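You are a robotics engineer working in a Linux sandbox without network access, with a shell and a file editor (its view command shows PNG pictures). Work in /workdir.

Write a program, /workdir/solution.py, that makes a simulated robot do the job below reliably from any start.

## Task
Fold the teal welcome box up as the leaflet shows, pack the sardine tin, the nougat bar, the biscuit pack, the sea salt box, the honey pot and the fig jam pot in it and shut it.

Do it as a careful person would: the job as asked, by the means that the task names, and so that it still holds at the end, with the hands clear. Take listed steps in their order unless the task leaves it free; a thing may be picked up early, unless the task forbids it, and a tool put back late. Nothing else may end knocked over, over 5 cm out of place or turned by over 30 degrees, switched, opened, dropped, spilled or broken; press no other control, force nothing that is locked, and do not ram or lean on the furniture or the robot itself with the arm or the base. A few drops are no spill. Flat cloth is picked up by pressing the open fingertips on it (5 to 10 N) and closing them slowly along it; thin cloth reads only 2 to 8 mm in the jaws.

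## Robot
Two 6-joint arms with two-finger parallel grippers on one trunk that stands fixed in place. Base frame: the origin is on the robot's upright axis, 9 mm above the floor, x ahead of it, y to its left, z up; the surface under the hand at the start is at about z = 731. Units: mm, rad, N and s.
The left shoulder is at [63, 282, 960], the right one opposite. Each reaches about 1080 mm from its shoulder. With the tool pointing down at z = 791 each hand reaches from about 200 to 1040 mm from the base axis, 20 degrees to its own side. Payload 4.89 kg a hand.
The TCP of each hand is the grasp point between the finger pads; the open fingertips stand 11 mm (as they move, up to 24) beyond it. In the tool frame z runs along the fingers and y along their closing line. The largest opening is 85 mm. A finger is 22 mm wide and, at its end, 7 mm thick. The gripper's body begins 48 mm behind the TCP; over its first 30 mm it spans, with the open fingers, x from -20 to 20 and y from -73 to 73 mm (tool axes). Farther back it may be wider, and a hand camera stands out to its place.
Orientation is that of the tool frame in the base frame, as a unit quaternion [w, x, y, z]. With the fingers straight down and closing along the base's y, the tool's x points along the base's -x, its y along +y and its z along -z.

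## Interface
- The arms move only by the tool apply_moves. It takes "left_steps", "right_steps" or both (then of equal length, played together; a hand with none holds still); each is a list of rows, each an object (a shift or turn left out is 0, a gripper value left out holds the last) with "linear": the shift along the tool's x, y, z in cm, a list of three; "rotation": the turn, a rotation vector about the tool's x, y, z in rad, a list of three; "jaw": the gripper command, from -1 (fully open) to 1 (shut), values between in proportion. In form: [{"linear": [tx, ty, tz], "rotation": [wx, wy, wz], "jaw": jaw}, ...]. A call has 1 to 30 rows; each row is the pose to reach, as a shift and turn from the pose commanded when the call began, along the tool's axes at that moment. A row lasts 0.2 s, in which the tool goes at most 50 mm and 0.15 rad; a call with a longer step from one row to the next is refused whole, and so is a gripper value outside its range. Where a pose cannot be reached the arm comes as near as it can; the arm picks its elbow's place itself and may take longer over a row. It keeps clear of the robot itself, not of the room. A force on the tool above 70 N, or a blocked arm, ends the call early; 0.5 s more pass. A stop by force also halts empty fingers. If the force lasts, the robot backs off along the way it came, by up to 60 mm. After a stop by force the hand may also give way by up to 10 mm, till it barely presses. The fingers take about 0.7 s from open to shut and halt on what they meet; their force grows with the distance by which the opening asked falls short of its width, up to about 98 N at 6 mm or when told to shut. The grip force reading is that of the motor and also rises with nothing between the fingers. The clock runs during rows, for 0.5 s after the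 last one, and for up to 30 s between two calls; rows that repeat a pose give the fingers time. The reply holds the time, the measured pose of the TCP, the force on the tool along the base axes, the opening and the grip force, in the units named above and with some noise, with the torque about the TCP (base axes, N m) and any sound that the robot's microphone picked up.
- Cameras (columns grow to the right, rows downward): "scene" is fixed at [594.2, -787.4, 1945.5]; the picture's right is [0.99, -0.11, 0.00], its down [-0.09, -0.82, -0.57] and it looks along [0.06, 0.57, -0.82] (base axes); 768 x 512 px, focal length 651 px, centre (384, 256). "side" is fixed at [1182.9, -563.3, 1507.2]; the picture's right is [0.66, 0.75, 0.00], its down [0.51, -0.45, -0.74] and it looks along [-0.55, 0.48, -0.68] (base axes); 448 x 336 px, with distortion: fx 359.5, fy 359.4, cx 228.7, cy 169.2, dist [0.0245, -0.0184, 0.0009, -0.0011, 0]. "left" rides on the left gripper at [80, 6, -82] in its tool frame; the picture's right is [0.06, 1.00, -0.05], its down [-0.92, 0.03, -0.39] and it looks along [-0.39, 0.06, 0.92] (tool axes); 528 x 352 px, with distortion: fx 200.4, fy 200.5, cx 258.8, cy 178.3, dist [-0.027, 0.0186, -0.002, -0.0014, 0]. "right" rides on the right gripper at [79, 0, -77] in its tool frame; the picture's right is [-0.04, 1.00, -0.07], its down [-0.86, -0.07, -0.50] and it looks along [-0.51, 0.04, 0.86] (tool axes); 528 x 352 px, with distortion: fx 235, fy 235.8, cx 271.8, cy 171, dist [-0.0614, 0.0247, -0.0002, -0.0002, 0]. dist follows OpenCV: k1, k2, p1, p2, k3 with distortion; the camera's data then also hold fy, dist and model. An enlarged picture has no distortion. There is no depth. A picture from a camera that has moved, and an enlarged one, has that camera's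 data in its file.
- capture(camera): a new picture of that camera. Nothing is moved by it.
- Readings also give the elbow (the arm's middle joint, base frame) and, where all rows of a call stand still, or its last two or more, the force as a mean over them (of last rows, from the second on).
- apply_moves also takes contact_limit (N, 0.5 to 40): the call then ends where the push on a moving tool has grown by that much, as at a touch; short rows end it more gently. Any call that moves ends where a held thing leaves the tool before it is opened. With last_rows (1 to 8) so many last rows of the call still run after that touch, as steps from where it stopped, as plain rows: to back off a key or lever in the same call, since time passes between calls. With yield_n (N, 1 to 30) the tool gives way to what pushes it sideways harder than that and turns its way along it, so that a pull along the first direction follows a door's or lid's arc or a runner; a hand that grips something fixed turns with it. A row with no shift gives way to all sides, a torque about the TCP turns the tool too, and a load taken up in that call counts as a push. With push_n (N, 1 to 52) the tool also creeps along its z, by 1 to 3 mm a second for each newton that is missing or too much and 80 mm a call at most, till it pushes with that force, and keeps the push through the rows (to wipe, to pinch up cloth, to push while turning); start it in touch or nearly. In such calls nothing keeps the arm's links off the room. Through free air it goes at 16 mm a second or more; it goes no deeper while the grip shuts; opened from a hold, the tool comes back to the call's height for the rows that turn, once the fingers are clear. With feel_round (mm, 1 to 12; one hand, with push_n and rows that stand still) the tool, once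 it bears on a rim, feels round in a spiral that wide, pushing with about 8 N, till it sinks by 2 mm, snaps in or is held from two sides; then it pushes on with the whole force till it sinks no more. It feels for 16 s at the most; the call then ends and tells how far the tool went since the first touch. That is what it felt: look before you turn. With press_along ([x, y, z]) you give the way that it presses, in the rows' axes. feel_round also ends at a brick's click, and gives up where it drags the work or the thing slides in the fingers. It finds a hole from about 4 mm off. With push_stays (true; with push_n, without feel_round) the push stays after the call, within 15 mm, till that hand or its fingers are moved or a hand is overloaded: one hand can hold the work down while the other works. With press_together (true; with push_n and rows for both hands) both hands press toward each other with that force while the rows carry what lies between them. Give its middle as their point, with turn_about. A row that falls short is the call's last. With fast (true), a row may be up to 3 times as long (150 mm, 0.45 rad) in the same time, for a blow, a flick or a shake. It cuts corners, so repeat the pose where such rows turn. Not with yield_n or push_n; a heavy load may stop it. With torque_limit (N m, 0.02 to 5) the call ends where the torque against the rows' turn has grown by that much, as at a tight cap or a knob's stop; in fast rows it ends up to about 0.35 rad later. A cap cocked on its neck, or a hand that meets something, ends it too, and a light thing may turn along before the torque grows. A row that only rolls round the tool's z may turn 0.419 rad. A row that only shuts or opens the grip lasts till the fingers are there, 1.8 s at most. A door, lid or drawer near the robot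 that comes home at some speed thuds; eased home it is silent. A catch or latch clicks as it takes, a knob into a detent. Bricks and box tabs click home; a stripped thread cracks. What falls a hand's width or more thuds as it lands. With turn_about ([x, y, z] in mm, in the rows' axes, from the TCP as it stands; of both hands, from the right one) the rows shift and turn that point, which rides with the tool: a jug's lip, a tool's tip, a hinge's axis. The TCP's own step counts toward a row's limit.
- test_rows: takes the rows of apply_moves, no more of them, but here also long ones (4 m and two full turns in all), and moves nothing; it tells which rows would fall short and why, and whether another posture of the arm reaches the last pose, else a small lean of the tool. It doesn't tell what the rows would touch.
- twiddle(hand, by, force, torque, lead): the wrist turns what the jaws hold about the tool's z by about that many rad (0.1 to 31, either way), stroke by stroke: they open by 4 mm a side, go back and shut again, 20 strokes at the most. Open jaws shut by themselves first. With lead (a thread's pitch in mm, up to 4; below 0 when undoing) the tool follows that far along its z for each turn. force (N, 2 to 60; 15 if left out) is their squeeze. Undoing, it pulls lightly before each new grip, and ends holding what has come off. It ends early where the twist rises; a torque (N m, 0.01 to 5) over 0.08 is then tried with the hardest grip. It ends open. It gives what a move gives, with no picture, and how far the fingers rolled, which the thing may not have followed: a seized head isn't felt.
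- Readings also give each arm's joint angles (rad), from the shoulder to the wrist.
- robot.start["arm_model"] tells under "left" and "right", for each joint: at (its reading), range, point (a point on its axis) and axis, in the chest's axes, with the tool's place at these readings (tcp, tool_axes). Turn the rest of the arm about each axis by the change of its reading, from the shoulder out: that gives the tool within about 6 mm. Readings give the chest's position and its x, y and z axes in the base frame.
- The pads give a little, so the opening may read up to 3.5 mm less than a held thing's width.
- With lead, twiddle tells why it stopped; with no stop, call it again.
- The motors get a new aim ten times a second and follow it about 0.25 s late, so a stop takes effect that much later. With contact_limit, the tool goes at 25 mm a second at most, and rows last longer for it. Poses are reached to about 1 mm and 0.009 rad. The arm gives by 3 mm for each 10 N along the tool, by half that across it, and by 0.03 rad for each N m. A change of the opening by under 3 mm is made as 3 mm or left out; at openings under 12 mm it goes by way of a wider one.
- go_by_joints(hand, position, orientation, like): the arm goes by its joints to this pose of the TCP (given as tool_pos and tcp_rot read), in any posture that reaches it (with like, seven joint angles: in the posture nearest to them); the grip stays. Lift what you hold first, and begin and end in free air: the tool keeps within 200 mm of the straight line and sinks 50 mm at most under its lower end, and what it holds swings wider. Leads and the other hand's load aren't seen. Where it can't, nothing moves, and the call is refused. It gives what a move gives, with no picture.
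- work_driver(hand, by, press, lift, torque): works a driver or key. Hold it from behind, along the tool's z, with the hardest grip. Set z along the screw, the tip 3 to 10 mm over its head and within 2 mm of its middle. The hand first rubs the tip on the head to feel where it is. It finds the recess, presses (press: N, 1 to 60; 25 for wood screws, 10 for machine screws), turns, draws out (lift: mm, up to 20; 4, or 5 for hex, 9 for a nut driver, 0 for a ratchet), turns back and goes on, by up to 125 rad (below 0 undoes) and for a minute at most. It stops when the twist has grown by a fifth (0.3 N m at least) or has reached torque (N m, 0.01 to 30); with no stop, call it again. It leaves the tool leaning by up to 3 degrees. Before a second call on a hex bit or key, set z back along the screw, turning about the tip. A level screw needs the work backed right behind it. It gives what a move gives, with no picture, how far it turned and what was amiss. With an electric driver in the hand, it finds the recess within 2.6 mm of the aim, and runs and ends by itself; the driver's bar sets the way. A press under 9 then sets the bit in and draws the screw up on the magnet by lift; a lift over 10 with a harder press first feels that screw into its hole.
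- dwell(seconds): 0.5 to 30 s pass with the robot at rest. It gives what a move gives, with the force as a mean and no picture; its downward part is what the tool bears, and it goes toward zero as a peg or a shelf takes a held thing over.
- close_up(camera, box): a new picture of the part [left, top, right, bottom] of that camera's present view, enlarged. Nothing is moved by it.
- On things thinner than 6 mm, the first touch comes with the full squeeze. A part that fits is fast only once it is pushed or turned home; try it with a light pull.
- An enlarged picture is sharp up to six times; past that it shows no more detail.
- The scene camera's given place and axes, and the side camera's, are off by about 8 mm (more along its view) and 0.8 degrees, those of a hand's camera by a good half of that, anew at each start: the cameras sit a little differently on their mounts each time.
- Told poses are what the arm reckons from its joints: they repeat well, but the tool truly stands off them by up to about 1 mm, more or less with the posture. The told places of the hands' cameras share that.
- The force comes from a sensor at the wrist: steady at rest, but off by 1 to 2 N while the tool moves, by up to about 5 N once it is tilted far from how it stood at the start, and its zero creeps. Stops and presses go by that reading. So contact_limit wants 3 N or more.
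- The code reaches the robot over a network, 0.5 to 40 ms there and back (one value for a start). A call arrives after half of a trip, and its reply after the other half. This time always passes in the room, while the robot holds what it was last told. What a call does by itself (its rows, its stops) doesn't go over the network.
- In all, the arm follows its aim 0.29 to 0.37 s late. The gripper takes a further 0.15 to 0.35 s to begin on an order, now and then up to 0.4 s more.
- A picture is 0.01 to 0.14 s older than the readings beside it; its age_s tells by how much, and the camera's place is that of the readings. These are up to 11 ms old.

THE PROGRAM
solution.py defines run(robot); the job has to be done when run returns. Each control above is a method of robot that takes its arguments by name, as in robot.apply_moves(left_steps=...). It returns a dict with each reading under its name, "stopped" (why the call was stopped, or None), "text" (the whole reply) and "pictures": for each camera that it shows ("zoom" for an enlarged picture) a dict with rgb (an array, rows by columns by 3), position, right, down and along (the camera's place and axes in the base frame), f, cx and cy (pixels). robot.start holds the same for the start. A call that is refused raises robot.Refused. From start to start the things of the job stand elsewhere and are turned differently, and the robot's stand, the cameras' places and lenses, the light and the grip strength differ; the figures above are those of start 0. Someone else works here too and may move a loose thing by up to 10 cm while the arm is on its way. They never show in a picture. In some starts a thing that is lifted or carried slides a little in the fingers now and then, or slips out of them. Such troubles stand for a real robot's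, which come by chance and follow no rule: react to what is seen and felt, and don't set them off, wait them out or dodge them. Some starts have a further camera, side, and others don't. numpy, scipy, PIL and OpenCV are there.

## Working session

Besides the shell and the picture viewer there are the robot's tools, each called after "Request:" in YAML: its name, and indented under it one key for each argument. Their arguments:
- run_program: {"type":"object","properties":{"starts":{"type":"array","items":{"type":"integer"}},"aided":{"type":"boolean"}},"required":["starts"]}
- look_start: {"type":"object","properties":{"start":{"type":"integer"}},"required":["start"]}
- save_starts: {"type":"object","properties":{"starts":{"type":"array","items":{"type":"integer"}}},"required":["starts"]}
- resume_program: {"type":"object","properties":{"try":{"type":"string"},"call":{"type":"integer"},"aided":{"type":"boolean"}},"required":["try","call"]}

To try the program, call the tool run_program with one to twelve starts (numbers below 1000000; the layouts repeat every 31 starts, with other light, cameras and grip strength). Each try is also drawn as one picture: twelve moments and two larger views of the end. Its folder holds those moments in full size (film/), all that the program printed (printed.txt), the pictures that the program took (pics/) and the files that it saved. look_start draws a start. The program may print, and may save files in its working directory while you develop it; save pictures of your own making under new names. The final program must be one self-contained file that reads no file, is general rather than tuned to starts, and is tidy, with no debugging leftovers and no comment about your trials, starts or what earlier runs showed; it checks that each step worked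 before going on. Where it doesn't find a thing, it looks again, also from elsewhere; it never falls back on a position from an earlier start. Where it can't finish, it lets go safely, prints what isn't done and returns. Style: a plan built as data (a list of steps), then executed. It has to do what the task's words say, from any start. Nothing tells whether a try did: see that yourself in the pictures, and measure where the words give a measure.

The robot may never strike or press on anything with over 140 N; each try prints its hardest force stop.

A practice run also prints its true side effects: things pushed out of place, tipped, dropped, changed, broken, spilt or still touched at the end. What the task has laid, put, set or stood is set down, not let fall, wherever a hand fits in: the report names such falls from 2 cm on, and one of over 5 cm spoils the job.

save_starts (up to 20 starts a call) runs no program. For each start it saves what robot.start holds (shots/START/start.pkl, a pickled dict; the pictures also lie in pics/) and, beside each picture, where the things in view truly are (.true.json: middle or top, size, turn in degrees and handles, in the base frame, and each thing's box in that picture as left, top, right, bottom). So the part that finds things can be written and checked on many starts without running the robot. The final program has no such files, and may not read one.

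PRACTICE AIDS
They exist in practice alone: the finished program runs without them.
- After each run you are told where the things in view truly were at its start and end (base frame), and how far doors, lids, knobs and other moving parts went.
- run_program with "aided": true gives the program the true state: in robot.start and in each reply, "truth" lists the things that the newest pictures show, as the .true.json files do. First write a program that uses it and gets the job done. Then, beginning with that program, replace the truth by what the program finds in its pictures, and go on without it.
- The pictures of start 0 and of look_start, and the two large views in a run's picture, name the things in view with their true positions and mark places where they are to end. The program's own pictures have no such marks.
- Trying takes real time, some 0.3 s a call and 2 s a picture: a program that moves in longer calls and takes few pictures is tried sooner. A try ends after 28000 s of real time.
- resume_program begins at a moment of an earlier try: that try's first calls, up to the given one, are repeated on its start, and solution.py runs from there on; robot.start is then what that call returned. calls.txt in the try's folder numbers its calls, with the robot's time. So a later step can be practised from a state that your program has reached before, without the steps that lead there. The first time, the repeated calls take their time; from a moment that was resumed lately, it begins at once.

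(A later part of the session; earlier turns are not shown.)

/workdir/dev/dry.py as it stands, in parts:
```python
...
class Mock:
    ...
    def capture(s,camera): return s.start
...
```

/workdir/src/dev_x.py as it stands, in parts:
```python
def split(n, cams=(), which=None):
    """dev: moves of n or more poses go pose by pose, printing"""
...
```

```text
truly, at the start (base frame, mm): teal welcome box middle [826.0, -82.0, 741.0], turned 136.0 degrees; sardine tin middle [749.0, -461.0, 750.0], turned 32.0 degrees; teal welcome box inside top [824.0, -83.0, 742.0], turned 136.0 degrees; nougat bar middle [659.0, -557.0, 751.0], turned 23.0 degrees; biscuit pack middle [801.0, 197.0, 755.0], turned 145.0 degrees; sea salt box middle [861.0, 263.0, 755.0], turned -89.0 degrees; honey pot middle [1051.0, 257.0, 758.0], turned 176.0 degrees; fig jam pot middle [750.0, -650.0, 758.0], turned 122.0 degrees; teal welcome box lid flap middle [604.0, -311.0, 741.0], turned to 0.0 degrees (shut 90.0, open 0.0); teal welcome box lid middle [674.0, -238.0, 741.0], turned to 0.0 degrees (shut 90.0, open 0.0); teal welcome box right lid wing middle [592.0, -163.0, 741.0], turned to 0.0 degrees (shut 90.0, open 0.0); teal welcome box left lid wing middle [752.0, -317.0, 741.0], turned to 0.0 degrees (shut 90.0, open 0.0); teal welcome box back wall middle [748.0, -162.0, 741.0], turned to -0.0 degrees (shut 90.0, open 0.0); teal welcome box right back ear middle [662.0, -77.0, 741.0], turned to 0.0 degrees (shut 90.0, open 0.0); teal welcome box left back ear middle [835.0, -246.0, 741.0], turned to 0.0 degrees (shut 90.0, open 0.0)
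truly, at the end (base frame, mm): teal welcome box middle [770.0, -53.0, 741.0], turned 155.0 degrees; sardine tin middle [822.0, -42.0, 753.0], turned -25.0 degrees; teal welcome box inside top [769.0, -54.0, 742.0], turned 155.0 degrees; nougat bar middle [766.0, -119.0, 754.0], turned -25.0 degrees; biscuit pack middle [741.0, -4.0, 758.0], turned 155.0 degrees; sea salt box middle [703.0, -64.0, 758.0], turned -115.0 degrees; honey pot middle [814.0, -96.0, 761.0], turned 90.0 degrees
truly, parts that move: teal welcome box lid flap turns from 90 (shut) to 0 (open) degrees: 0 at the start, -2 to 114.3 on the way, 86.9 at the end; teal welcome box lid turns from 90 (shut) to 0 (open) degrees: 0 at the start, -0.2 to 92.8 on the way, 92.8 at the end; teal welcome box right lid wing turns from 90 (shut) to 0 (open) degrees: 0 at the start, 0 to 131.4 on the way, 88 at the end; teal welcome box left lid wing turns from 90 (shut) to 0 (open) degrees: 0 at the start, 0 to 169.9 on the way, 91.3 at the end; teal welcome box back wall turns from 90 (shut) to 0 (open) degrees: -0 at the start, -0.4 to 90.5 on the way, 87.4 at the end; teal welcome box right back ear turns from 90 (shut) to 0 (open) degrees: 0 at the start, -71.7 to 116.7 on the way, 84.4 at the end; teal welcome box left back ear turns from 90 (shut) to 0 (open) degrees: 0 at the start, -67.1 to 116.3 on the way, 88.7 at the end; teal welcome box right side turns from 90 (shut) to 0 (open) degrees: 0 at the start, 0 to 159.3 on the way, 89.3 at the end
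The box is folded, packed and shut.

start 123: the program ran to its end; ended at 869 s after 444 calls; force stops 0; side effects: none; picture: runs/087_start123/film.png
truly, at the start (base frame, mm): teal welcome box middle [778.0, -50.0, 739.0], turned 175.0 degrees; sardine tin middle [800.0, 429.0, 749.0], turned 159.0 degrees; teal welcome box inside top [778.0, -51.0, 741.0], turned 175.0 degrees; nougat bar middle [771.0, -523.0, 748.0], turned 104.0 degrees; biscuit pack middle [751.0, 279.0, 752.0], turned 141.0 degrees; sea salt box middle [935.0, -401.0, 754.0], turned 16.0 degrees; honey pot middle [1006.0, -387.0, 755.0], turned -9.0 degrees; fig jam pot middle [690.0, 336.0, 755.0], turned -156.0 degrees; teal welcome box lid flap middle [752.0, -367.0, 739.0], turned to 0.0 degrees (shut 90.0, open 0.0); teal welcome box right lid wing middle [650.0, -260.0, 739.0], turned to 0.0 degrees (shut 90.0, open 0.0); teal welcome box right front ear middle [667.0, 72.0, 739.0], turned to -0.0 degrees (shut 90.0, open 0.0); teal welcome box lid middle [760.0, -266.0, 739.0], turned to 0.0 degrees (shut 90.0, open 0.0); teal welcome box inner wall middle [792.0, 116.0, 739.0], turned to -0.0 degrees (shut 90.0, open 0.0); teal welcome box wall top middle [790.0, 89.0, 739.0], turned to -0.0 degrees (shut 90.0, open 0.0); teal welcome box right side middle [658.0, -40.0, 739.0], turned to -0.0 degrees (shut 90.0, open 0.0); teal welcome box right back ear middle [649.0, -150.0, 739.0], turned to 0.0 degrees (shut 90.0, open 0.0)
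truly, at the end (base frame, mm): teal welcome box middle [786.0, -32.0, 739.0], turned 157.0 degrees; sardine tin middle [840.0, -19.0, 752.0], turned 156.0 degrees; teal welcome box inside top [785.0, -34.0, 741.0], turned 157.0 degrees; biscuit pack middle [755.0, 16.0, 755.0], turned 156.0 degrees; sea salt box middle [721.0, -44.0, 757.0], turned -24.0 degrees; honey pot middle [830.0, -69.0, 758.0], turned 42.0 degrees; fig jam pot middle [776.0, -47.0, 758.0], turned -104.0 degrees
truly, parts that move: teal welcome box lid flap turns from 90 (shut) to 0 (open) degrees: 0 at the start, -2.3 to 113.9 on the way, 86.8 at the end; teal welcome box right lid wing turns from 90 (shut) to 0 (open) degrees: 0 at the start, 0 to 128.7 on the way, 87.8 at the end; teal welcome box right front ear turns from 90 (shut) to 0 (open) degrees: -0 at the start, -70.3 to 112.4 on the way, 89.6 at the end; teal welcome box lid turns from 90 (shut) to 0 (open) degrees: 0 at the start, 0 to 92.8 on the way, 92.8 at the end; teal welcome box inner wall turns from 90 (shut) to 0 (open) degrees: -0 at the start, -0 to 107 on the way, 97.9 at the end; teal welcome box wall top turns from 90 (shut) to 0 (open) degrees: -0 at the start, -0 to 98 on the way, 81.1 at the end; teal welcome box right side turns from 90 (shut) to 0 (open) degrees: -0 at the start, -0 to 158.7 on the way, 89.5 at the end; teal welcome box right back ear turns from 90 (shut) to 0 (open) degrees: 0 at the start, -70.3 to 115.6 on the way, 83 at the end
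The box is folded, packed and shut.
```

```bash
cd /workdir && ls runs/087_start112 && ls runs/087_start112/film && ls runs/087_start112/pics | wc -l && ls runs/087_start112/pics | tail -20; grep -n -i "stop" runs/087_start112/calls.txt | head; head -5 runs/087_start112/calls.txt; cat runs/087_start112/printed.txt
```

```text
calls.txt
film
film.png
pics
printed.txt
solution.py
00_0s.png
01_42s.png
02_92s.png
03_116s.png
04_168s.png
05_238s.png
06_331s.png
07_461s.png
08_594s.png
09_696s.png
10_818s.png
11_924s.png
142
444_right.json
444_right.png
447_left.json
447_left.png
449_left.json
449_left.png
471_left.json
471_left.png
478_right.json
478_right.png
480_right.json
480_right.png
482_left.json
482_left.png
502_left.json
502_left.png
508_left.json
508_left.png
510_left.json
510_left.png
1 2.3 s apply_moves
2 2.4 s capture
3 2.4 s capture
4 2.4 s capture
5 7.0 s apply_moves
Trying again: stopped in row 14 (right hand): the force on the tool passed its limit at 70 N (the readings are from after the stop); the commanded pose is now the measured one.
The box is folded, packed and shut.
```

```bash
cd /workdir && cat src/p6_fold.py | sed -n 1,400p
```

```text
# ---------------------------------------------------------------------------------- folding

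PRY_GAP = 26.0
GIVE = 0.36  # mm that a hand gives way for each newton across it
# The push and the height of each try to pry. Low fingers may meet the table's edge, high ones miss the card's.
PRY_TRIES = (12, -1), (15, 1), (18, -1), (18, 1.6), (20, 0.4)
FLOOR_HOLD = ((0, -50), tool(-90, 0, -14))


def pry_poses(hand):
    """Where the fingers stand, upright, to lift the far side, the front and the lid off the table."""
    return {"far side": (vec(-SIDE_EDGE - 18, SIDE[hand] * 45, 0), tool(), PRY_GAP),
            "front": (vec(0, FRONT_EDGE - 18, 0), tool(-90), PRY_GAP),
            "lid": (vec(0, FLAP_EDGE + 18, 0), tool(-90), PRY_GAP)}


def pry(arms, hand, edge, inward, lean, rot, lift, push, height):
    """Get the fingers under a flat panel: one drags its edge up, the other takes it over lower down.

    The wrist leans along `lean` meanwhile. Returns the edge's point as it was felt.
    """
    half = PRY_GAP / 2 + 7
    sense = -lean @ np.cross(Z, inward)
    first, second = (PAD * inward - half * lean) @ rot, (PAD * inward + half * lean) @ rot
    roll = np.degrees(np.arcsin(lift / (2 * half)))
    level = turn(Z, -4 * sense) @ rot
    rolled = turn(inward, roll * sense) @ level
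    swapped = turn(inward, roll * sense) @ turn(Z, 4 * sense) @ rot

    def corner_at(point, pose_rot=level, corner=first):
        return point - pose_rot @ corner, pose_rot, PRY_GAP

    start = edge - half * lean + height * Z
    arms.travel(hand, corner_at(start - 7 * inward + 9 * Z))
    arms.move(hand, corner_at(start - 7 * inward), corner_at(start + 3 * inward), step=4)
    felt = arms.pose(hand)[0] + level @ first
    pressed = felt + inward * push * GIVE
    beside = pressed + 2 * half * cos_sin(roll)[0] * lean
    arms.move(hand, corner_at(pressed - 0.3 * Z),
              corner_at(pressed + (lift + 0.5) * Z + 0.7 * inward, rolled),
              corner_at(beside + Z + 0.7 * inward, swapped, second), step=2.2)
    return felt + half * lean


def stand_by(arms, hand):
    """Hover beside the box on the hand's own side, with the box in view."""
    arms.lift_off(hand)
    arms.hover(hand, (-30, SIDE[hand] * 170, 150), tool(0, 10), PRY_GAP)


def hold_down(job, hand, place, rot, force):
    """Hold the box down with one hand, while the other one's camera sees where it lies."""
    job.arms.hover(hand, (*place, 70), rot, 0)
    job.eyes.track_box(OTHER[hand])
    job.arms.press(hand, place, rot, force)
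    job.eyes.track_box(OTHER[hand])


def hold_floor(job, hand):
    """Hold the floor down, the wrist leaning out of the other hand's way."""
    if hand not in job.arms.pressing:
        stand_by(job.arms, OTHER[hand])
        place = vec(0, SIDE[hand] * 58, 20)
        lean = job.arms.least_lean(hand, lambda lean: [(place, tool(0, lean, SIDE[hand] * 25), 0)])
        hold_down(job, hand, place[:2], tool(0, lean, SIDE[hand] * 25), 50)


def draw_closer(job):
    """Take the standing near side between the fingers and slide the box to its place of work."""
    arms = job.arms
    for _ in range(3):
        goal = Frame(arms.frame.from_base(job.work_place.origin), job.work_place.yaw - arms.frame.yaw)
        if np.linalg.norm(goal.origin) + 3 * abs(goal.yaw) < 6:
            return
        tip, rot = vec(HALF_X + 1, -10, 28), tool(-90)
        arms.lift_off("right")
        arms.rest("right")
        arms.travel("left", (tip, rot, 30))
        arms.move("left", (tip, rot, 0), wait=4)
        tip, rot = goal.to_base(tip), goal.rot @ rot
        arms.move("left", (tip, rot, None), step=5, wait=1)
        arms.move("left", (tip, rot, 30), wait=3)
        arms.move("left", (tip + 60 * Z, rot, None))
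        arms.frame = job.work_place
        arms.hover("left", (-20, -80, 150), tool(0, 10), PRY_GAP)
        job.eyes.track_box("left")
    raise Trouble("the box does not follow the hand")


def angle_from_above(job, hand, panel, point):
    """Hover with the camera over the point and measure the panel's angle."""
    job.arms.hover(hand, point + (-35, 0, 55), tool(), height=80)
    return job.eyes.measure_angle(hand, panel)


def fold_side(job, panel, sign):
    """Lift a side wall and bend it well past upright, so that it stays up when it springs back."""
    arms, rot = job.arms, tool()
    hand = "left" if sign > 0 else min(HANDS, key=lambda hand: max(arms.lack(hand, pry_poses(hand)["far side"]), -15))
    hold_floor(job, OTHER[hand])
    y, hinge, depth, bend = SIDE[hand] * 45, HALF_X, 9.0, 156

    def on_face(angle, radius, gap=None, deeper=0.0):
        c, s = cos_sin(angle)
        return vec(sign * (hinge + PAD + radius * c + 1.5 * s), y, 1.5 + radius * s - 1.5 * c - deeper), rot, gap

    def under_edge(angle):
        c, s = cos_sin(angle)
        return vec(sign * (hinge + PAD + 46.5 * c + 1.5 * s), y, 49.5 * s - 7), rot, None

    for push, height in PRY_TRIES:
        if job.angles[panel] < 35:
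            edge = pry(arms, hand, vec(sign * SIDE_EDGE, y, 0), -sign * X, SIDE[hand] * Y, rot, 7, push, height)
            hinge = sign * edge[0] - WALL
        else:
            arms.travel(hand, (vec(sign * (SIDE_EDGE + 16), y, 4), rot, PRY_GAP), 75)
        arms.move(hand, *map(under_edge, (12, 20, 30, 40, 50, 60)), on_face(75, 40), on_face(90, 37))
        arms.move(hand, on_face(95, 39, 0))
        for _ in range(6):
            arms.move(hand, *(on_face(angle, 40) for angle in (112, 125, 140)), on_face(bend, 40, None, depth), step=15)
            lag = arms.pose(hand)[0][2] - on_face(bend, 40)[0][2]
            if lag < 2 - depth:
                break
            depth = min(14.0, depth + 0.7 * (lag - 2.7))
        arms.move(hand, *(on_face(angle, 37) for angle in (120, 100, 80, 65)))
        if angle_from_above(job, hand, panel, vec(sign * HALF_X, y, 50)) > 83:
            job.angles.update(dict.fromkeys(hanging_on(panel)[1:], -31.0))  # the floor has bent the ears back
            return
        bend += 3 * (job.angles[panel] > 35)
    raise Trouble(f"the {panel} does not stay up")


def fold_ear(job, panel, sign, hand):
    """Swing an ear of a standing side wall inward, far enough to stay across the box."""
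    arms, end, bend = job.arms, SIDE[hand], 176 if hand == "left" else 172
    hinge = vec(sign * HALF_X, end * EAR_HINGE, 0)
    if hand == "left":
        hold_floor(job, "right")
    else:
        hold_tray(job)

    def on_face(angle, lean):
        # High up and drawing toward the crease, the fingers keep the ear's corner out of the floor's slot.
        c, s = cos_sin(angle)
        normal = vec(sign * c, end * s, 0)
        radius, height = np.interp(angle, (-55, 30, 110), (38, 46, 37)), np.interp(angle, (110, 145), (32, 22))
        return against(hinge + vec(-sign * s * radius, end * c * radius, height) + 1.5 * normal, normal, tool(0, lean))

    lean = arms.least_lean(hand, lambda lean: [lifted(on_face(-55, lean), 46, 0)])
    for _ in range(3):
        start = max(job.angles[panel] - 35, -55) if job.angles[panel] > 20 else -55
        arms.travel(hand, on_face(start, lean), 75)
        angles = [*np.arange(start + 15, bend, 15), *[bend, 145, 120, 145] * 4, *np.linspace(bend, 60, 6)]
        arms.move(hand, *(on_face(angle, lean) for angle in angles), step=25)
        if angle_from_above(job, hand, panel, vec(sign * 70, end * 100, 50)) > 82:
            return
        bend += 4
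    raise Trouble(f"the {panel} does not stay in")


def square_side(arms, sign):
    """Push a side wall upright; where it sags, its ear stands too high for the wall to roll over it."""
    def beside(out, lean, z=50):
        return vec(sign * (HALF_X + out), -40, z) + tool(0, lean) @ vec(sign * PAD, 0, 12), tool(0, lean), 0

    lean = arms.least_lean("left", lambda lean: [beside(22, lean, 85)])
    arms.travel("left", beside(22, lean), 75)
    arms.move("left", *(beside(out, lean) for out in (0.5, 0.5, 0.5, 10)), step=4)


def raise_front(job):
    """Lift the front panel, bend its top over first and then raise the wall."""
    arms, rot = job.arms, tool(-90)
    hold_floor(job, "right")

    def circle(angle, radius=78, y=0.0, z=1.5):
        return y - radius * cos_sin(angle)[0], z + radius * cos_sin(angle)[1]

    way = [(-100 * cos_sin(angle)[0], 103 * cos_sin(angle)[1] - 12) for angle in (12, 20, 28)]
    way += [circle(angle, 53, -46, 2 - (angle - 40) / 12) for angle in (50, 65, 76)]
    way += [*map(circle, (52, 62, 72, 82, 90, 100, 110, 117)), (41, 60), (43, 50), (43, 50), (43, 50), (41, 60)]
    way += [*map(circle, (117, 100, 85)), (-30, 78), (-75, 72), (-85, 110)]
    for sign in (1, -1):
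        square_side(arms, sign)
    for push, height in PRY_TRIES:
        edge = pry(arms, "left", vec(0, FRONT_EDGE, 0), Y, X, rot, 12, push, height)
        arms.frame = arms.frame.moved(0, np.clip(edge[1] - FRONT_EDGE, -2, 2))
        job.angles.update({"front wall": 42.0, "wall top": 33.0})
        arms.move("left", *((vec(0, y - HALF_Y - PAD, z), rot, None) for y, z in way))
        arms.hover("left", (0, -175, 110), tool(0, 0, -30), 47)
        if job.eyes.measure_front("left") > 20:
            return
        job.eyes.track_box("left")
    raise Trouble("the front wall does not come up")


def roll_front(job):
    """Roll the inner wall over the ears, pinch it and push it down till its tabs click into the floor."""
    arms = job.arms
    hold_floor(job, "right")

    def inner_tip(y, z, lean, gap):
        return vec(0, y - HALF_Y, z) - gap / 2 * upright(lean), tool(0, 0, -lean), gap

    def folding(angle, radius, lean):
        c, s = cos_sin(angle)
        y = 6.8 + radius * c + s
        return inner_tip(y, 50.7 - radius * s - 1.5 * c, lean, (y + 2.5) / cos_sin(lean)[0])

    arms.travel("left", inner_tip(-92, 50, 30, 14), 100)
    arms.move("left", inner_tip(-62, 50, 30, 14), inner_tip(-48, 63, 30, 47), step=10, wait=1)
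    over = ((-30, 74), (-10, 78), (10, 75), (26, 66), (35, 57), (39, 49))
    arms.move("left", *(inner_tip(y, z, 30, 47) for y, z in over), step=7)
    # The fingertip folds the wall, slides toward its edge while it is slack, and leads it down to the floor.
    # The pad takes the edge over only then: on a flatter wall it would stick and jam it.
    for point in ((15, 31, 27), (30, 30, 24), (45, 29, 20), (56, 28, 17), (41, 33, 17), (39, 42, 15),
                  (46, 43, 10), (52, 43, 6), (58, 43, 3), (63, 43, 0)):
        arms.move("left", folding(*point), step=3, wait=1)
    # While it pinches, the inner pad also lifts, which eases the tabs over the floor.
    for y, z, lean in ((28.5, 4, 0), (24.5, 4, 0), (20, 5.5, 3), (16, 6.5, 6), (12, 7, 7), (9, 7, 4)):
        arms.move("left", inner_tip(y, z, lean, y + 1.5), step=8, wait=1)
        if arms.width("left") > y + 13:
            arms.move("left", inner_tip(42, 10, 0, 55), step=8, wait=3)
            arms.move("left", inner_tip(42, 100, 0, 55), step=15)
            raise Trouble("the inner wall has jammed")
    job.angles.update(dict.fromkeys(LOCKED, 90.0))
    for pull in range(4):
        for _ in range(2):
            arms.move("left", inner_tip(3.5 - pull, 6, 0, 3), wait=3)
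            arms.move("left", inner_tip(13, 4.5, 0, 19), wait=2)
        arms.travel("left", inner_tip(10, 60, 0, 0), 65)
        for z in (46, 43, 40):
            if arms.clicks < 2:
                arms.move("left", inner_tip(10, z, 0, 0), step=3, wait=1)
        arms.move("left", inner_tip(10, 90, 0, 0), step=20)
        if arms.clicks >= 2:
            return
        arms.move("left", inner_tip(24, 90, 0, 34), wait=3)
        arms.move("left", inner_tip(24, 4.5, 0, 34), inner_tip(14, 4.5, 0, 19), step=10)
    raise Trouble("the inner wall's tabs did not click home")


def hold_tray(job):
    """Hold the tray down with the left hand, just behind the front wall."""
    if "left" not in job.arms.pressing:
        stand_by(job.arms, "right")
        hold_down(job, "left", *FLOOR_HOLD, 50)


def seen_slope(job):
    job.arms.hover("right", (0, 330, 230), tool(0, 0, 25), 85, 200)
    return job.eyes.measure_lid("right")


def raise_back(job):
    """Lift the lid by its end and swing it up, which bends the back wall upright."""
    arms, rot = job.arms, tool(-90)
    corner = vec(0, -PAD, 14) @ rot
    hold_tray(job)

    def at_edge(angle, lean, radius):
        leaning = turn(X, -lean) @ rot
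        return HALF_Y * Y + radius * upright(angle) - leaning @ corner, leaning, None

    arc = [(20, 35), (30, 30), (45, 20), (60, 10), (75, 5)]
    for push, height in PRY_TRIES:
        length = pry(arms, "right", vec(0, FLAP_EDGE, 0), -Y, X, rot, 14, push - 4, height)[1] - HALF_Y
        way = [(8, 0), (9, 35), *arc, (90, 0), (90, 0), (90, 0), *arc[::-1]]
        arms.move("right", *(at_edge(angle, lean, length - 2.8) for angle, lean in way),
                  at_edge(18, 35, length + 30), step=25)
        if seen_slope(job) > 11:
            return
    raise Trouble("the back wall does not come up")


HELD_WALL = 58.0  # the back wall's angle while the lid is held upright
LID_FOOT = vec(0, HALF_Y, 1.5) + WALL * upright(HELD_WALL)


def wing_tool(sign, lean):
    """The left hand reaches over the lid's top, turned so that the hands' cameras keep apart."""
    return turn(X, 45) @ tool(15 * sign, lean)


def wing_lean(arms):
    return arms.least_lean("left", lambda lean: [(LID_FOOT + (-135, 38, 167), wing_tool(-1, lean), 0),
                                                 (LID_FOOT + (-137, -70, 162), wing_tool(-1, lean), 0)])


def holds_card(arms):
    return 1.5 < arms.width("right") < 6


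def take_lid(job):
    """Scoop the leaning lid up, grip it across the flap's crease and swing the back wall upright with it."""
    arms = job.arms
    hold_tray(job)
    rot = tool(0, wing_lean(arms))
    slope = lid_slope(job.angles)
    low = min(slope - 8, 14)

    def lower_tip(angle, tilt, depth, gap=85):
        lean = 90 - angle + tilt
        point = vec(0, HALF_Y, 1.5) + (FLAP_EDGE - HALF_Y - depth) * upright(angle)
        return point - max(gap / 2 - 1.5, 0) * upright(-lean), turn(X, -lean) @ rot, gap

    way = [(slope + 15, -30, -12), (low + 10, -30, -12), (low, -30, -12), (low, -25, 15), (24, -15, 15), (36, -5, 15),
           (40, 0, 35, 70), (40, 0, 65, 36)]
    arms.travel("right", lower_tip(*way[0]), 200)
    arms.move("right", *(lower_tip(*point) for point in way), step=30)
    arms.move("right", lower_tip(40, 0, 65, 12), lower_tip(40, 0, 65, 0), step=4, wait=4)
    if not holds_card(arms):
        arms.move("right", lower_tip(40, 0, 60, 36), lower_tip(40, 0, -30), step=15)
        raise Trouble("the lid is not between the fingers")
    # A light pull keeps the lid's own crease straight; where it slackens tells how deep the grip is.
    way = [(50, 0, 54), (60, 0, 50), (70, 0, 48), (80, 0, 47), *[(70, 0, 47), (88, 3, 47), (88, 3, 47)] * 3]
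    arms.move("right", *(lower_tip(*point, 0) for point in way), step=20)
    for depth in range(49, 66, 3):
        arms.move("right", lower_tip(86, 0, depth, 0))
        if arms.force("right")[2] > -5:
            break
    arms.move("right", (LID_FOOT + (arms.pose("right")[0][2] - 1 - WALL) * Z, rot, 0), step=10, wait=1)
    job.angles.update({"back wall": HELD_WALL, "lid": 90 - HELD_WALL})
    arms.lift_off("left")


def fold_wing(job, panel, sign):
    """Hook a wing forward by its top edge, then bend it almost flat onto the lid."""
    arms, bend = job.arms, 175
    rot = wing_tool(sign, wing_lean(arms))

    def beside(out, y, z):
        return LID_FOOT + (sign * (LID_HALF + out), y, z), rot, 0

    def on_face(angle):
        c, s = cos_sin(angle)
        normal = vec(sign * s, c, 0)
        return against(beside(30 * c, -30 * s, 121)[0] + 1.5 * normal, normal, rot)

    for enough in (86, 85, 78):
        arms.travel("left", beside(45, -70, 162), 190)
        if job.angles[panel] < 55:
            arms.move("left", beside(40, 35, 166))
            arms.move("left", beside(40, 35, 133), beside(42, 5, 131), beside(34, -20, 128), beside(22, -28, 126), step=8)
        else:
            arms.move("left", on_face(50))
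        angles = [*np.linspace(90, bend, 6), *[140, 115, 140, bend] * 6, *np.linspace(bend, 65, 6)]
        arms.move("left", *map(on_face, angles), beside(35, -70, 152), step=15)
        arms.hover("left", *beside(-55 * sign, -107, 152))
        if job.eyes.measure_angle("left", panel) > enough + 3 * sign:  # the near wing is seen at a slant
            return
        bend += 2
    raise Trouble(f"the {panel} does not stay in")


def take_flap(job):
    """Slide the grip up from the lid to its flap."""
    arms = job.arms
    if not holds_card(arms):
        seen_slope(job)
        take_lid(job)
    hold_down(job, "left", *FLOOR_HOLD, 20)
    grip, rot = arms.pose("right")[0], tool(0, wing_lean(arms))
    higher = vec(*grip[:2], LID_FOOT[2] + LID + 14)
    arms.move("right", (grip - 3 * Y, rot, 12), wait=3)
    arms.move("right", (higher - 3 * Y, rot, 12), (higher, rot, 0), step=20, wait=4)
    if not holds_card(arms):
        raise Trouble("the flap is not between the fingers")


def fold_flap(job):
    """Turn the flap over while the lid is laid back; it is left springy."""
    arms = job.arms
    if not holds_card(arms):
        take_flap(job)
    if "left" not in arms.pressing:
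        arms.press("left", *FLOOR_HOLD, 20)
    grip, rot = arms.pose("right")[0], tool(0, wing_lean(arms))
    crease = grip[1:] - (HALF_Y, 15.5)

    def holding(lid, flap, gap=None, out=14):
        along = lid + flap + 5
        radius = np.interp(lid, (40, max(heading(crease), 41)), (211, np.linalg.norm(crease)))
        return vec(grip[0], HALF_Y, 1.5) + radius * upright(lid) + out * upright(along), turn(X, along - 90) @ rot, gap

    way = (70, 20), (60, 32), (50, 45), (42, 58), (35, 70), (27, 85), (20, 100)
    arms.move("right", *(holding(lid, flap) for lid, flap in way if lid < heading(crease)), holding(17, 115), step=15)
    held = holds_card(arms)
    arms.move("right", holding(20, 100), holding(25, 80), holding(30, 58), step=15)
    arms.move("right", holding(30, 58, 50), wait=3)
    arms.move("right", holding(30, 58, 50, 70))
    arms.hover("right", (20, 250, 230), tool(0, 15), 85, 200)
    job.angles["flap"] = 58.0
    job.eyes.measure_lid("right")
    if not held or job.eyes.measure_angle("right", "flap") < 35:
        raise Trouble("the flap is not folded")
    arms.lift_off("left")
```

```bash
cd /workdir && cat src/p7_plan.py && python3 - <<'E'
import cv2, glob, os, numpy as np
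# for each try: the left-hand picture before the lid is shut, and the picture of the shut check
rows=[]
for s in range(112,124):
    fs=sorted(glob.glob(f'runs/087_start{s}/pics/*_left.png'), key=lambda f:int(os.path.basename(f).split('_')[0]))
    print(s,[os.path.basename(f)[:3] for f in fs[-6:]])
E
awk '{printf "%s:%s:%s ", $1,$2,substr($4,1,1)}' runs/087_start112/calls.txt | cut -c1-6000
```

```text
# ---------------------------------------------------------------------------------- the plan

# What to do, how often to try it, the function that does it, and its arguments.
PLAN = [
    ("find the flat box", 3, find_blank),
    ("find the table and the things on it", 1, map_table),
    ("make room to work", 3, make_room),
    ("fold the near side up", 2, fold_side, "near side", 1),
    ("draw the box within reach", 2, draw_closer),
    ("fold the far side up", 2, fold_side, "far side", -1),
    ("turn the far front ear in", 2, fold_ear, "far front ear", -1, "left"),
    ("turn the near front ear in", 2, fold_ear, "near front ear", 1, "left"),
    ("raise the front wall", 2, raise_front),
    ("roll the inner wall over the ears", 3, roll_front),
    ("turn the far back ear in", 2, fold_ear, "far back ear", -1, "right"),
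    ("turn the near back ear in", 2, fold_ear, "near back ear", 1, "right"),
    ("raise the back wall", 2, raise_back),
    ("take the lid up", 2, take_lid),
    ("fold the far wing in", 2, fold_wing, "far wing", -1),
    ("fold the near wing in", 2, fold_wing, "near wing", 1),
    ("take the flap", 2, take_flap),
    ("fold the flap", 2, fold_flap),
    *((f"pack the {name}", 4, pack, name) for name in THINGS),
    ("shut the lid", 3, shut_lid),
    ("leave the box clear of the table's edge", 1, push_back),
]


def hands_off(job):
    """Stop pressing on the box and set down what is being carried."""
    arms = job.arms
    for hand in HANDS:
        arms.lift_off(hand)
    if job.carrier:
        tip, rot = arms.pose(job.carrier)
        arms.lower(job.carrier, (vec(*tip[:2], 5), rot, None), 4)
        release(job, 40)


def attempt(job, tries, action, arguments):
    for tries_left in reversed(range(tries)):
        try:
            return action(job, *arguments)
        except Trouble as trouble:
            if isinstance(trouble, Dropped) and job.carrier and job.arms.grip(job.carrier) < 0.5:
                job.carrier = None
            if not tries_left:
                raise
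            print(f"Trying again: {trouble}.")
            hands_off(job)


def open_jaws(job):
    arms = job.arms
    for hand in HANDS:
        if arms.width(hand) > arms.gap[hand] + 1:
            arms.settle(hand)
            arms.move(hand, (*arms.pose(hand), arms.width(hand) + 15), wait=4)
            arms.move(hand, arms.within_reach(hand, lifted(arms.pose(hand), 80)), step=15, wait=2)


def withdraw(job):
    job.arms.rest(*HANDS, height=270)


def run(robot):
    job = Job(robot)
    for number, (_, tries, action, *arguments) in enumerate(PLAN):
        try:
            attempt(job, tries, action, arguments)
        except (Trouble, robot.Refused) as trouble:
            print(f"Stopped: {trouble}. Not done: {'; '.join(step[0] for step in PLAN[number:])}.")
            break
    else:
        print("The box is folded, packed and shut.")
    for action in (hands_off, open_jaws, withdraw):
        with suppress(Trouble, robot.Refused):
            attempt(job, 2, action, ())
112 ['449', '471', '482', '502', '508', '510']
113 ['423', '425', '449', '455', '459', '479']
114 ['431', '433', '457', '516', '520', '540']
115 ['401', '411', '414', '429', '475', '495']
116 ['474', '476', '492', '504', '541', '561']
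117 ['491', '497', '501', '521', '527', '531']
118 ['413', '431', '437', '470', '474', '494']
119 ['413', '431', '437', '471', '475', '495']
120 ['382', '384', '411', '422', '481', '501']
121 ['442', '459', '467', '501', '505', '525']
122 ['436', '447', '449', '469', '510', '530']
123 ['370', '439', '441', '461', '472', '492']
1:2.3:a 2:2.4:c 3:2.4:c 4:2.4:c 5:7.0:a 6:7.0:c 7:10.9:a 8:11.0:c 9:17.1:a 10:17.1:c 11:21.2:a 12:24.1:a 13:24.1:c 14:28.0:a 15:28.1:c 16:34.4:a 17:34.4:c 18:38.3:a 19:41.7:a 20:43.8:a 21:45.5:a 22:49.6:a 23:69.1:a 24:72.6:a 25:72.6:c 26:74.5:a 27:76.2:a 28:77.9:a 29:79.6:a 30:79.6:c 31:83.4:a 32:85.3:a 33:87.8:a 34:90.3:a 35:91.8:a 36:93.5:a 37:95.6:a 38:97.1:a 39:98.4:a 40:99.9:a 41:101.2:a 42:102.6:a 43:103.7:a 44:105.2:a 45:106.3:a 46:107.5:a 47:108.6:a 48:110.5:a 49:110.5:c 50:112.3:a 51:116.0:a 52:120.8:a 53:122.5:a 54:125.6:a 55:127.5:a 56:128.6:a 57:132.2:a 58:132.3:c 59:135.4:a 60:137.5:a 61:137.5:c 62:139.4:a 63:141.1:a 64:142.8:a 65:144.4:a 66:146.1:a 67:146.2:c 68:149.7:a 69:151.6:a 70:154.1:a 71:156.6:a 72:158.2:a 73:159.9:a 74:162.0:a 75:164.1:a 76:166.2:a 77:168.3:a 78:170.4:a 79:171.7:a 80:172.6:a 81:174.3:a 82:174.3:c 83:176.7:a 84:178.8:a 85:181.8:a 86:181.8:c 87:183.8:a 88:185.5:a 89:187.2:a 90:188.9:a 91:188.9:c 92:192.3:a 93:195.6:a 94:197.3:a 95:200.3:a 96:201.8:a 97:201.8:c 98:203.8:a 99:205.5:a 100:207.2:a 101:208.9:a 102:208.9:c 103:211.6:a 104:219.2:a 105:221.3:a 106:224.1:a 107:224.1:c 108:226.9:a 109:233.6:a 110:235.7:a 111:237.6:a 112:237.6:c 113:239.5:a 114:242.4:a 115:244.9:a 116:248.0:a 117:252.3:a 118:254.2:a 119:257.2:a 120:263.6:a 121:267.7:a 122:267.7:c 123:269.7:a 124:272.3:a 125:276.4:a 126:277.9:a 127:279.5:a 128:280.4:a 129:282.2:a 130:283.1:a 131:284.4:a 132:285.7:a 133:287.2:a 134:288.5:a 135:289.8:a 136:291.1:a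 137:292.4:a 138:293.5:a 139:295.6:a 140:296.5:a 141:297.6:a 142:299.4:a 143:301.1:a 144:302.0:a 145:303.8:a 146:305.9:a 147:307.3:a 148:308.9:a 149:310.2:a 150:311.9:a 151:313.8:a 152:315.1:a 153:316.8:a 154:318.9:a 155:323.7:a 156:323.8:c 157:325.7:a 158:327.4:a 159:329.1:a 160:330.8:a 161:332.5:a 162:332.5:c 163:336.0:a 164:342.7:a 165:344.8:a 166:346.7:a 167:346.7:c 168:349.4:a 169:356.1:a 170:358.2:a 171:360.1:a 172:360.2:c 173:363.9:a 174:365.8:a 175:368.9:a 176:375.6:a 177:378.7:a 178:382.8:a 179:382.9:c 180:386.9:a 181:391.0:a 182:393.7:a 183:400.4:a 184:402.1:a 185:403.0:a 186:403.9:a 187:404.8:a 188:405.7:a 189:406.6:a 190:407.5:a 191:408.8:a 192:410.5:a 193:415.0:a 194:416.3:a 195:420.0:a 196:426.6:a 197:431.9:a 198:433.4:a 199:433.5:c 200:436.5:a 201:437.8:a 202:441.5:a 203:448.2:a 204:454.3:a 205:456.2:a 206:456.2:c 207:461.0:a 208:461.0:c 209:463.0:a 210:464.7:a 211:466.4:a 212:468.1:a 213:468.1:c 214:469.9:a 215:472.9:a 216:478.1:a 217:480.2:a 218:482.4:a 219:483.4:a 220:485.2:a 221:485.2:c 222:487.0:c 223:489.0:a 224:494.0:a 225:497.1:a 226:497.1:c 227:500.8:a 228:500.8:c 229:501.8:a 230:503.4:a 231:504.5:a 232:505.8:a 233:507.6:a 234:509.3:a 235:510.4:a 236:512.1:a 237:513.8:a 238:515.5:a 239:516.6:a 240:518.1:a 241:519.4:a 242:525.3:a 243:525.4:c 244:525.7:c 245:525.8:c 246:527.2:a 247:531.1:a 248:532.6:a 249:533.9:a 250:537.5:a 251:537.5:c 252:541.4:a 253:544.9:a 254:544.9:c 255:549.2:a 256:549.3:c 257:550.2:a 258:551.9:a 259:553.0:a 260:554.7:a 261:556.2:a 262:557.9:a 263:559.4:a 264:561.1:a 265:562.4:a 266:564.1:a 267:565.6:a 268:567.0:a 269:568.3:a 270:570.0:a 271:571.5:a 272:573.2:a 273:574.7:a 274:576.4:a 275:577.9:a 276:579.4:a 277:580.9:a 278:582.6:a 279:583.9:a 280:585.6:a 281:586.7:a 282:588.0:a 283:593.7:a 284:593.7:c 285:594.0:c 286:594.1:c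 287:595.5:a 288:599.2:a 289:601.1:a 290:602.4:a 291:606.8:a 292:611.6:a 293:611.6:c 294:615.4:a 295:615.5:c 296:619.6:a 297:619.6:c 298:620.6:a 299:622.2:a 300:623.4:a 301:625.0:a 302:626.5:a 303:628.0:a 304:629.3:a 305:631.0:a 306:632.3:a 307:633.8:a 308:635.3:a 309:637.0:a 310:638.3:a 311:640.0:a 312:641.5:a 313:643.2:a 314:644.7:a 315:646.4:a 316:647.9:a 317:649.6:a 318:651.1:a 319:652.8:a 320:653.9:a 321:655.1:a 322:660.4:a 323:660.5:c 324:661.6:a 325:665.3:a 326:667.2:a 327:668.5:a 328:672.5:a 329:676.5:a 330:676.6:c 331:680.8:a 332:680.9:c 333:683.5:a 334:683.6:c 335:684.5:a 336:686.2:a 337:687.3:a 338:688.8:a 339:690.3:a 340:691.8:a 341:693.3:a 342:695.0:a 343:696.3:a 344:697.8:a 345:699.1:a 346:700.8:a 347:702.0:a 348:703.7:a 349:705.0:a 350:706.7:a 351:708.2:a 352:709.7:a 353:711.2:a 354:712.7:a 355:714.2:a 356:715.7:a 357:717.2:a 358:718.7:a 359:719.8:a 360:721.1:a 361:726.7:a 362:726.8:c 363:727.9:a 364:731.6:a 365:733.3:a 366:734.6:a 367:738.8:a 368:742.7:a 369:742.7:c 370:746.8:a 371:746.8:c 372:749.5:a 373:749.5:c 374:750.4:a 375:752.3:a 376:753.4:a 377:754.9:a 378:756.7:a 379:758.4:a 380:760.1:a 381:761.8:a 382:762.9:a 383:764.6:a 384:766.1:a 385:767.8:a 386:768.9:a 387:770.4:a 388:771.7:a 389:776.2:a 390:776.3:c 391:777.5:a 392:781.2:a 393:782.7:a 394:784.0:a 395:787.0:a 396:787.0:c 397:790.9:a 398:794.6:a 399:794.6:c 400:797.6:a 401:797.7:c 402:798.6:a 403:800.3:a 404:802.1:a 405:803.6:a 406:804.7:a 407:806.4:a 408:807.5:a 409:808.9:a 410:810.0:a 411:811.7:a 412:813.2:a 413:814.7:a 414:816.2:a 415:818.1:a 416:819.6:a 417:821.3:a 418:822.4:a 419:823.9:a 420:825.2:a 421:831.1:a 422:831.2:c 423:832.3:a 424:836.2:a 425:837.7:a 426:839.0:a 427:843.2:a 428:847.2:a 429:847.3:c 430:850.5:a 431:850.5:c 432:855.7:a 433:855.7:c 434:860.5:a 435:861.5:a 436:863.8:a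 437:865.5:a 438:872.0:a 439:878.1:a 440:880.0:a 441:883.9:a 442:886.8:a 443:888.1:a 444:890.0:a 445:891.7:a 446:892.8:a 447:894.8:a 448:895.7:a 449:898.3:a 450:901.4:a 451:905.6:a 452:905.7:c 453:909.1:a 454:913.0:a 455:913.9:a 456:916.4:a 457:916.4:c 458:919.4:a 459:919.4:c 460:923.8:a 
```

```bash
cd /workdir && cat dev/probe.py; cat > dev/final_sheet.py <<'E'
import cv2, glob, os, sys, numpy as np
# for each try: the left hand's picture before the lid is shut, and the picture of the shut check
run=sys.argv[1]; tiles=[]
for d in sorted(glob.glob(f'runs/{run}_start*')):
    fs=sorted(glob.glob(d+'/pics/*_left.png'), key=lambda f:int(os.path.basename(f).split('_')[0]))
    n=[int(os.path.basename(f).split('_')[0]) for f in fs]
    k=max(i for i in range(1,len(n)) if 18<=n[i]-n[i-1]<=22)
    ims=[cv2.imread(fs[k-1])[0:250,110:430],cv2.imread(fs[-1])[0:250,110:430]]
    t=np.hstack(ims); cv2.putText(t,d.split('start')[1],(4,20),0,0.7,(0,255,255),2); tiles.append(t)
while len(tiles)%3: tiles.append(tiles[0]*0)
cv2.imwrite(f'pics/final_{run}.png',np.vstack([np.hstack(tiles[i:i+3]) for i in range(0,len(tiles),3)]))
E
python3 dev/final_sheet.py 087
```

```text
import numpy as np
def run(robot):
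    s=robot.start
    for k in s:
        if k.startswith(('left','right')) and 'joint' not in k and 'elbow' not in k: print(k,np.round(s[k],2))
    print(s['text'][:200].splitlines()[0])
    for c in ('scene','left','right'):
        r=robot.capture(camera=c)
        for t in r.get('truth') or []:
            if t['name'] in ('teal welcome box','teal welcome box lid flap','teal welcome box lid','teal welcome box back wall') and c=='right': print(t['name'],t['centre'],t.get('yaw'),t.get('tilt'),t.get('now'))
```

View /workdir/pics/final_087.png

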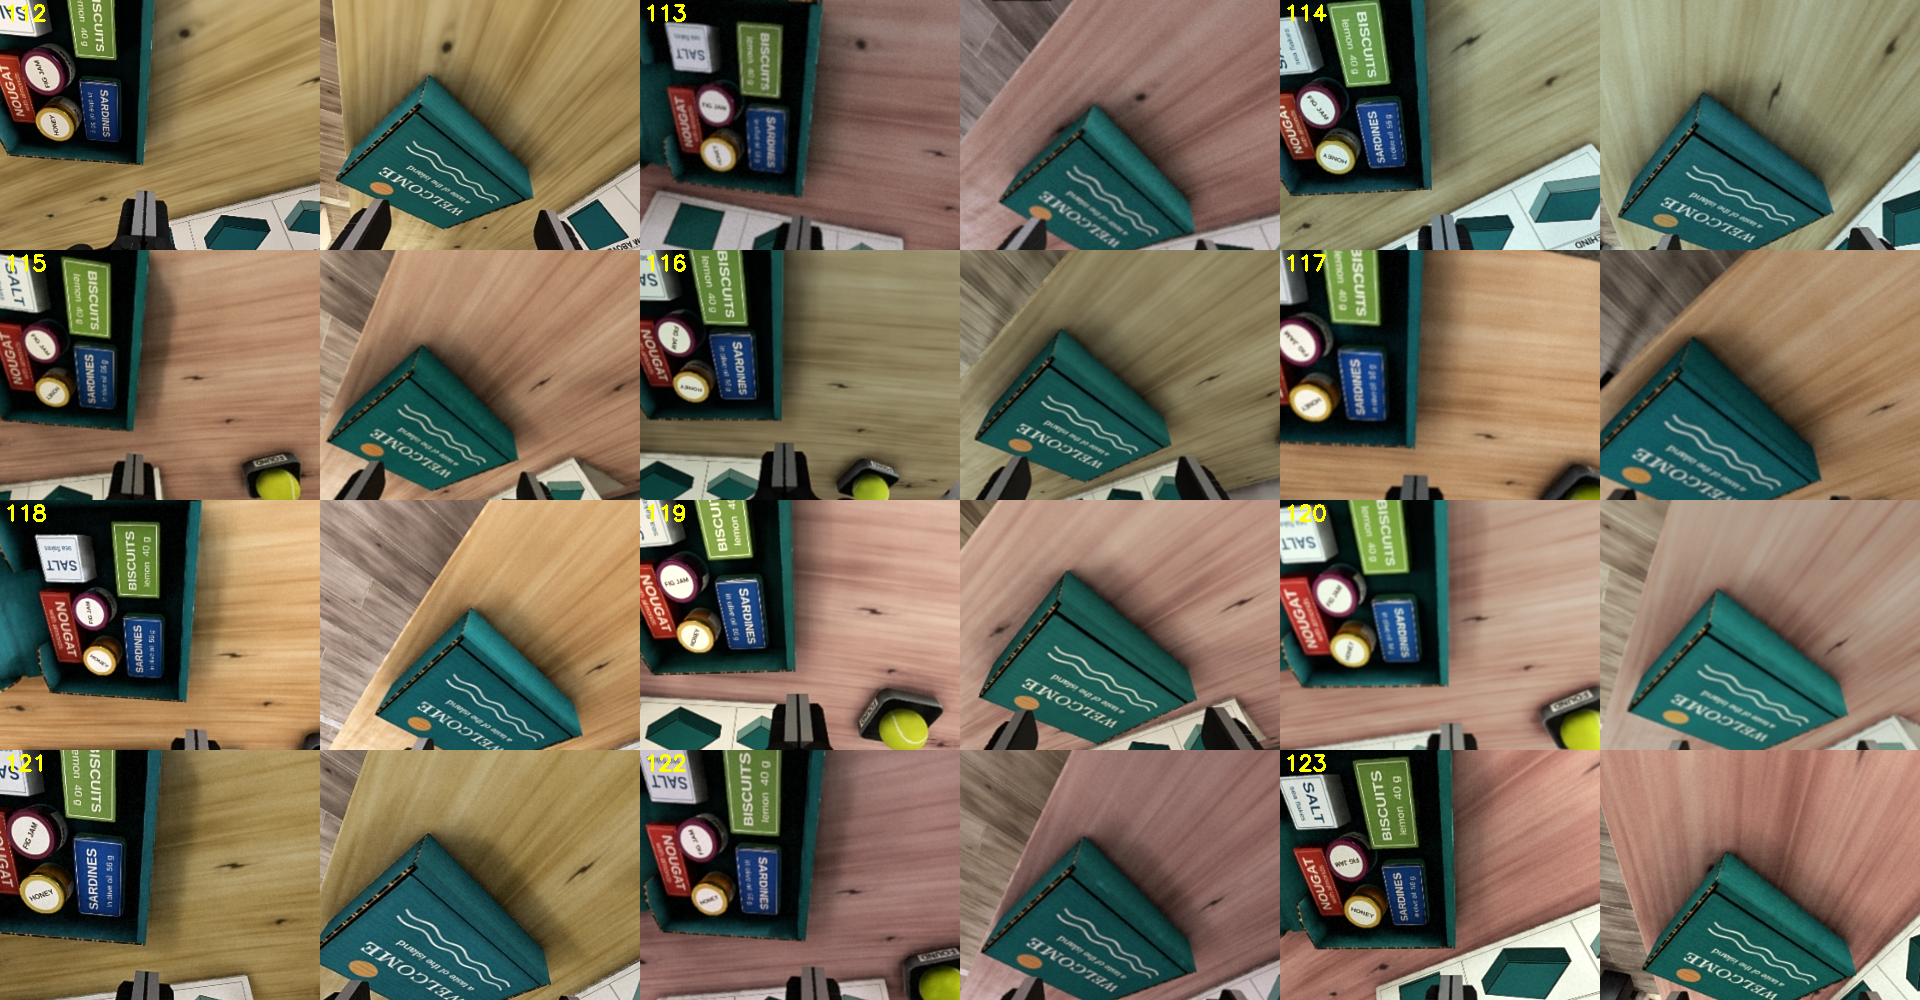

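```bash
cd /workdir && cmp solution.py solution_087.py && cmp solution.py runs/087_start112/solution.py && echo same; cat > solution.py <<'E'
import numpy as np
def run(robot):
    s=robot.start
    for k in s:
        if k.startswith(('left','right')): print(k,np.round(s[k],2))
    print(s.get('stopped'))
    for c in ('scene','left','right'):
        robot.capture(camera=c)
E
grep -n "def press" -A42 src/p1_core.py; grep -n "def travel" -A32 src/p1_core.py
```

```text
same
376:    def press(self, hand, place, rot, force):
377-        """Hold the card down, with no sideways push, until the hand is moved again."""
378-        free, shift = self.touch(hand, place, rot), np.zeros(3)
379-        self.settle(hand)
380-        self.pressing.add(hand)
381-        for _ in range(3):
382-            self.move(hand, (self.pose(hand)[0] + shift, rot, None), wait=4,
383-                      push_n=force, push_stays=True, press_along=(-Z @ rot).tolist())
384-            felt = self.force(hand) - free
385-            if np.hypot(*felt[:2]) < 3 and felt[2] > 0.8 * force:
386-                break
387-            shift = vec(*felt[:2], 0) / 3.5
388-
389-    def lift_off(self, hand):
390-        if hand in self.pressing:
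391-            self.pressing.remove(hand)
392-            self.settle(hand)
393-            tip, rot = self.pose(hand)
394-            self.move(hand, (tip + 100 * Z, rot, None), step=25, wait=1)
395-            self.settle(hand)
396-
342:    def travel(self, hand, pose, height=95.0, **options):
343-        self.move(hand, *self.route(hand, pose, height), wait=1, **options)
344-        self.settle(hand)
345-
346-    def hover(self, hand, tip, rot, gap=None, height=95.0):
347-        """Travel to a place where the hand's lean does not matter."""
348-        self.travel(hand, self.within_reach(hand, (vec(*tip), rot, gap)), height)
349-
350-    def rest_pose(self, hand):
351-        """Out of the other hand's way, with a view of the hand's own half of the table."""
352-        place = self.frame.from_base(vec(600, -SIDE[hand] * 400, self.frame.origin[2] + 350))
353-        return place, self.frame.rot.T @ tool(180, -12), 0
354-
355-    def rest(self, *hands, height=180.0):
356-        self.move_together({hand: self.route(hand, self.rest_pose(hand), height) for hand in hands}, wait=1)
357-        for hand in hands:
358-            self.settle(hand)
359-
360-    def lower(self, hand, pose, limit, **options):
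361-        """Go down gently till something is met; returns how far above the pose that was."""
362-        self.move(hand, pose, step=4, contact_limit=limit, **options)
363-        self.settle(hand)
364-        return self.pose(hand)[0][2] - pose[0][2]
365-
366-    def touch(self, hand, place, rot):
367-        """Set the shut fingers on the flat card; returns the force reading from before the touch."""
368-        self.travel(hand, against(vec(*place, 14), Z, rot))
369-        free = self.force(hand)
370-        for depth in (-3, -7, -11):
371-            self.move(hand, against(vec(*place, depth), Z, rot), step=4)
372-            if (self.force(hand) - free)[2] > 5:
373-                return free
374-        raise Trouble("the card is not felt where it was seen")
```

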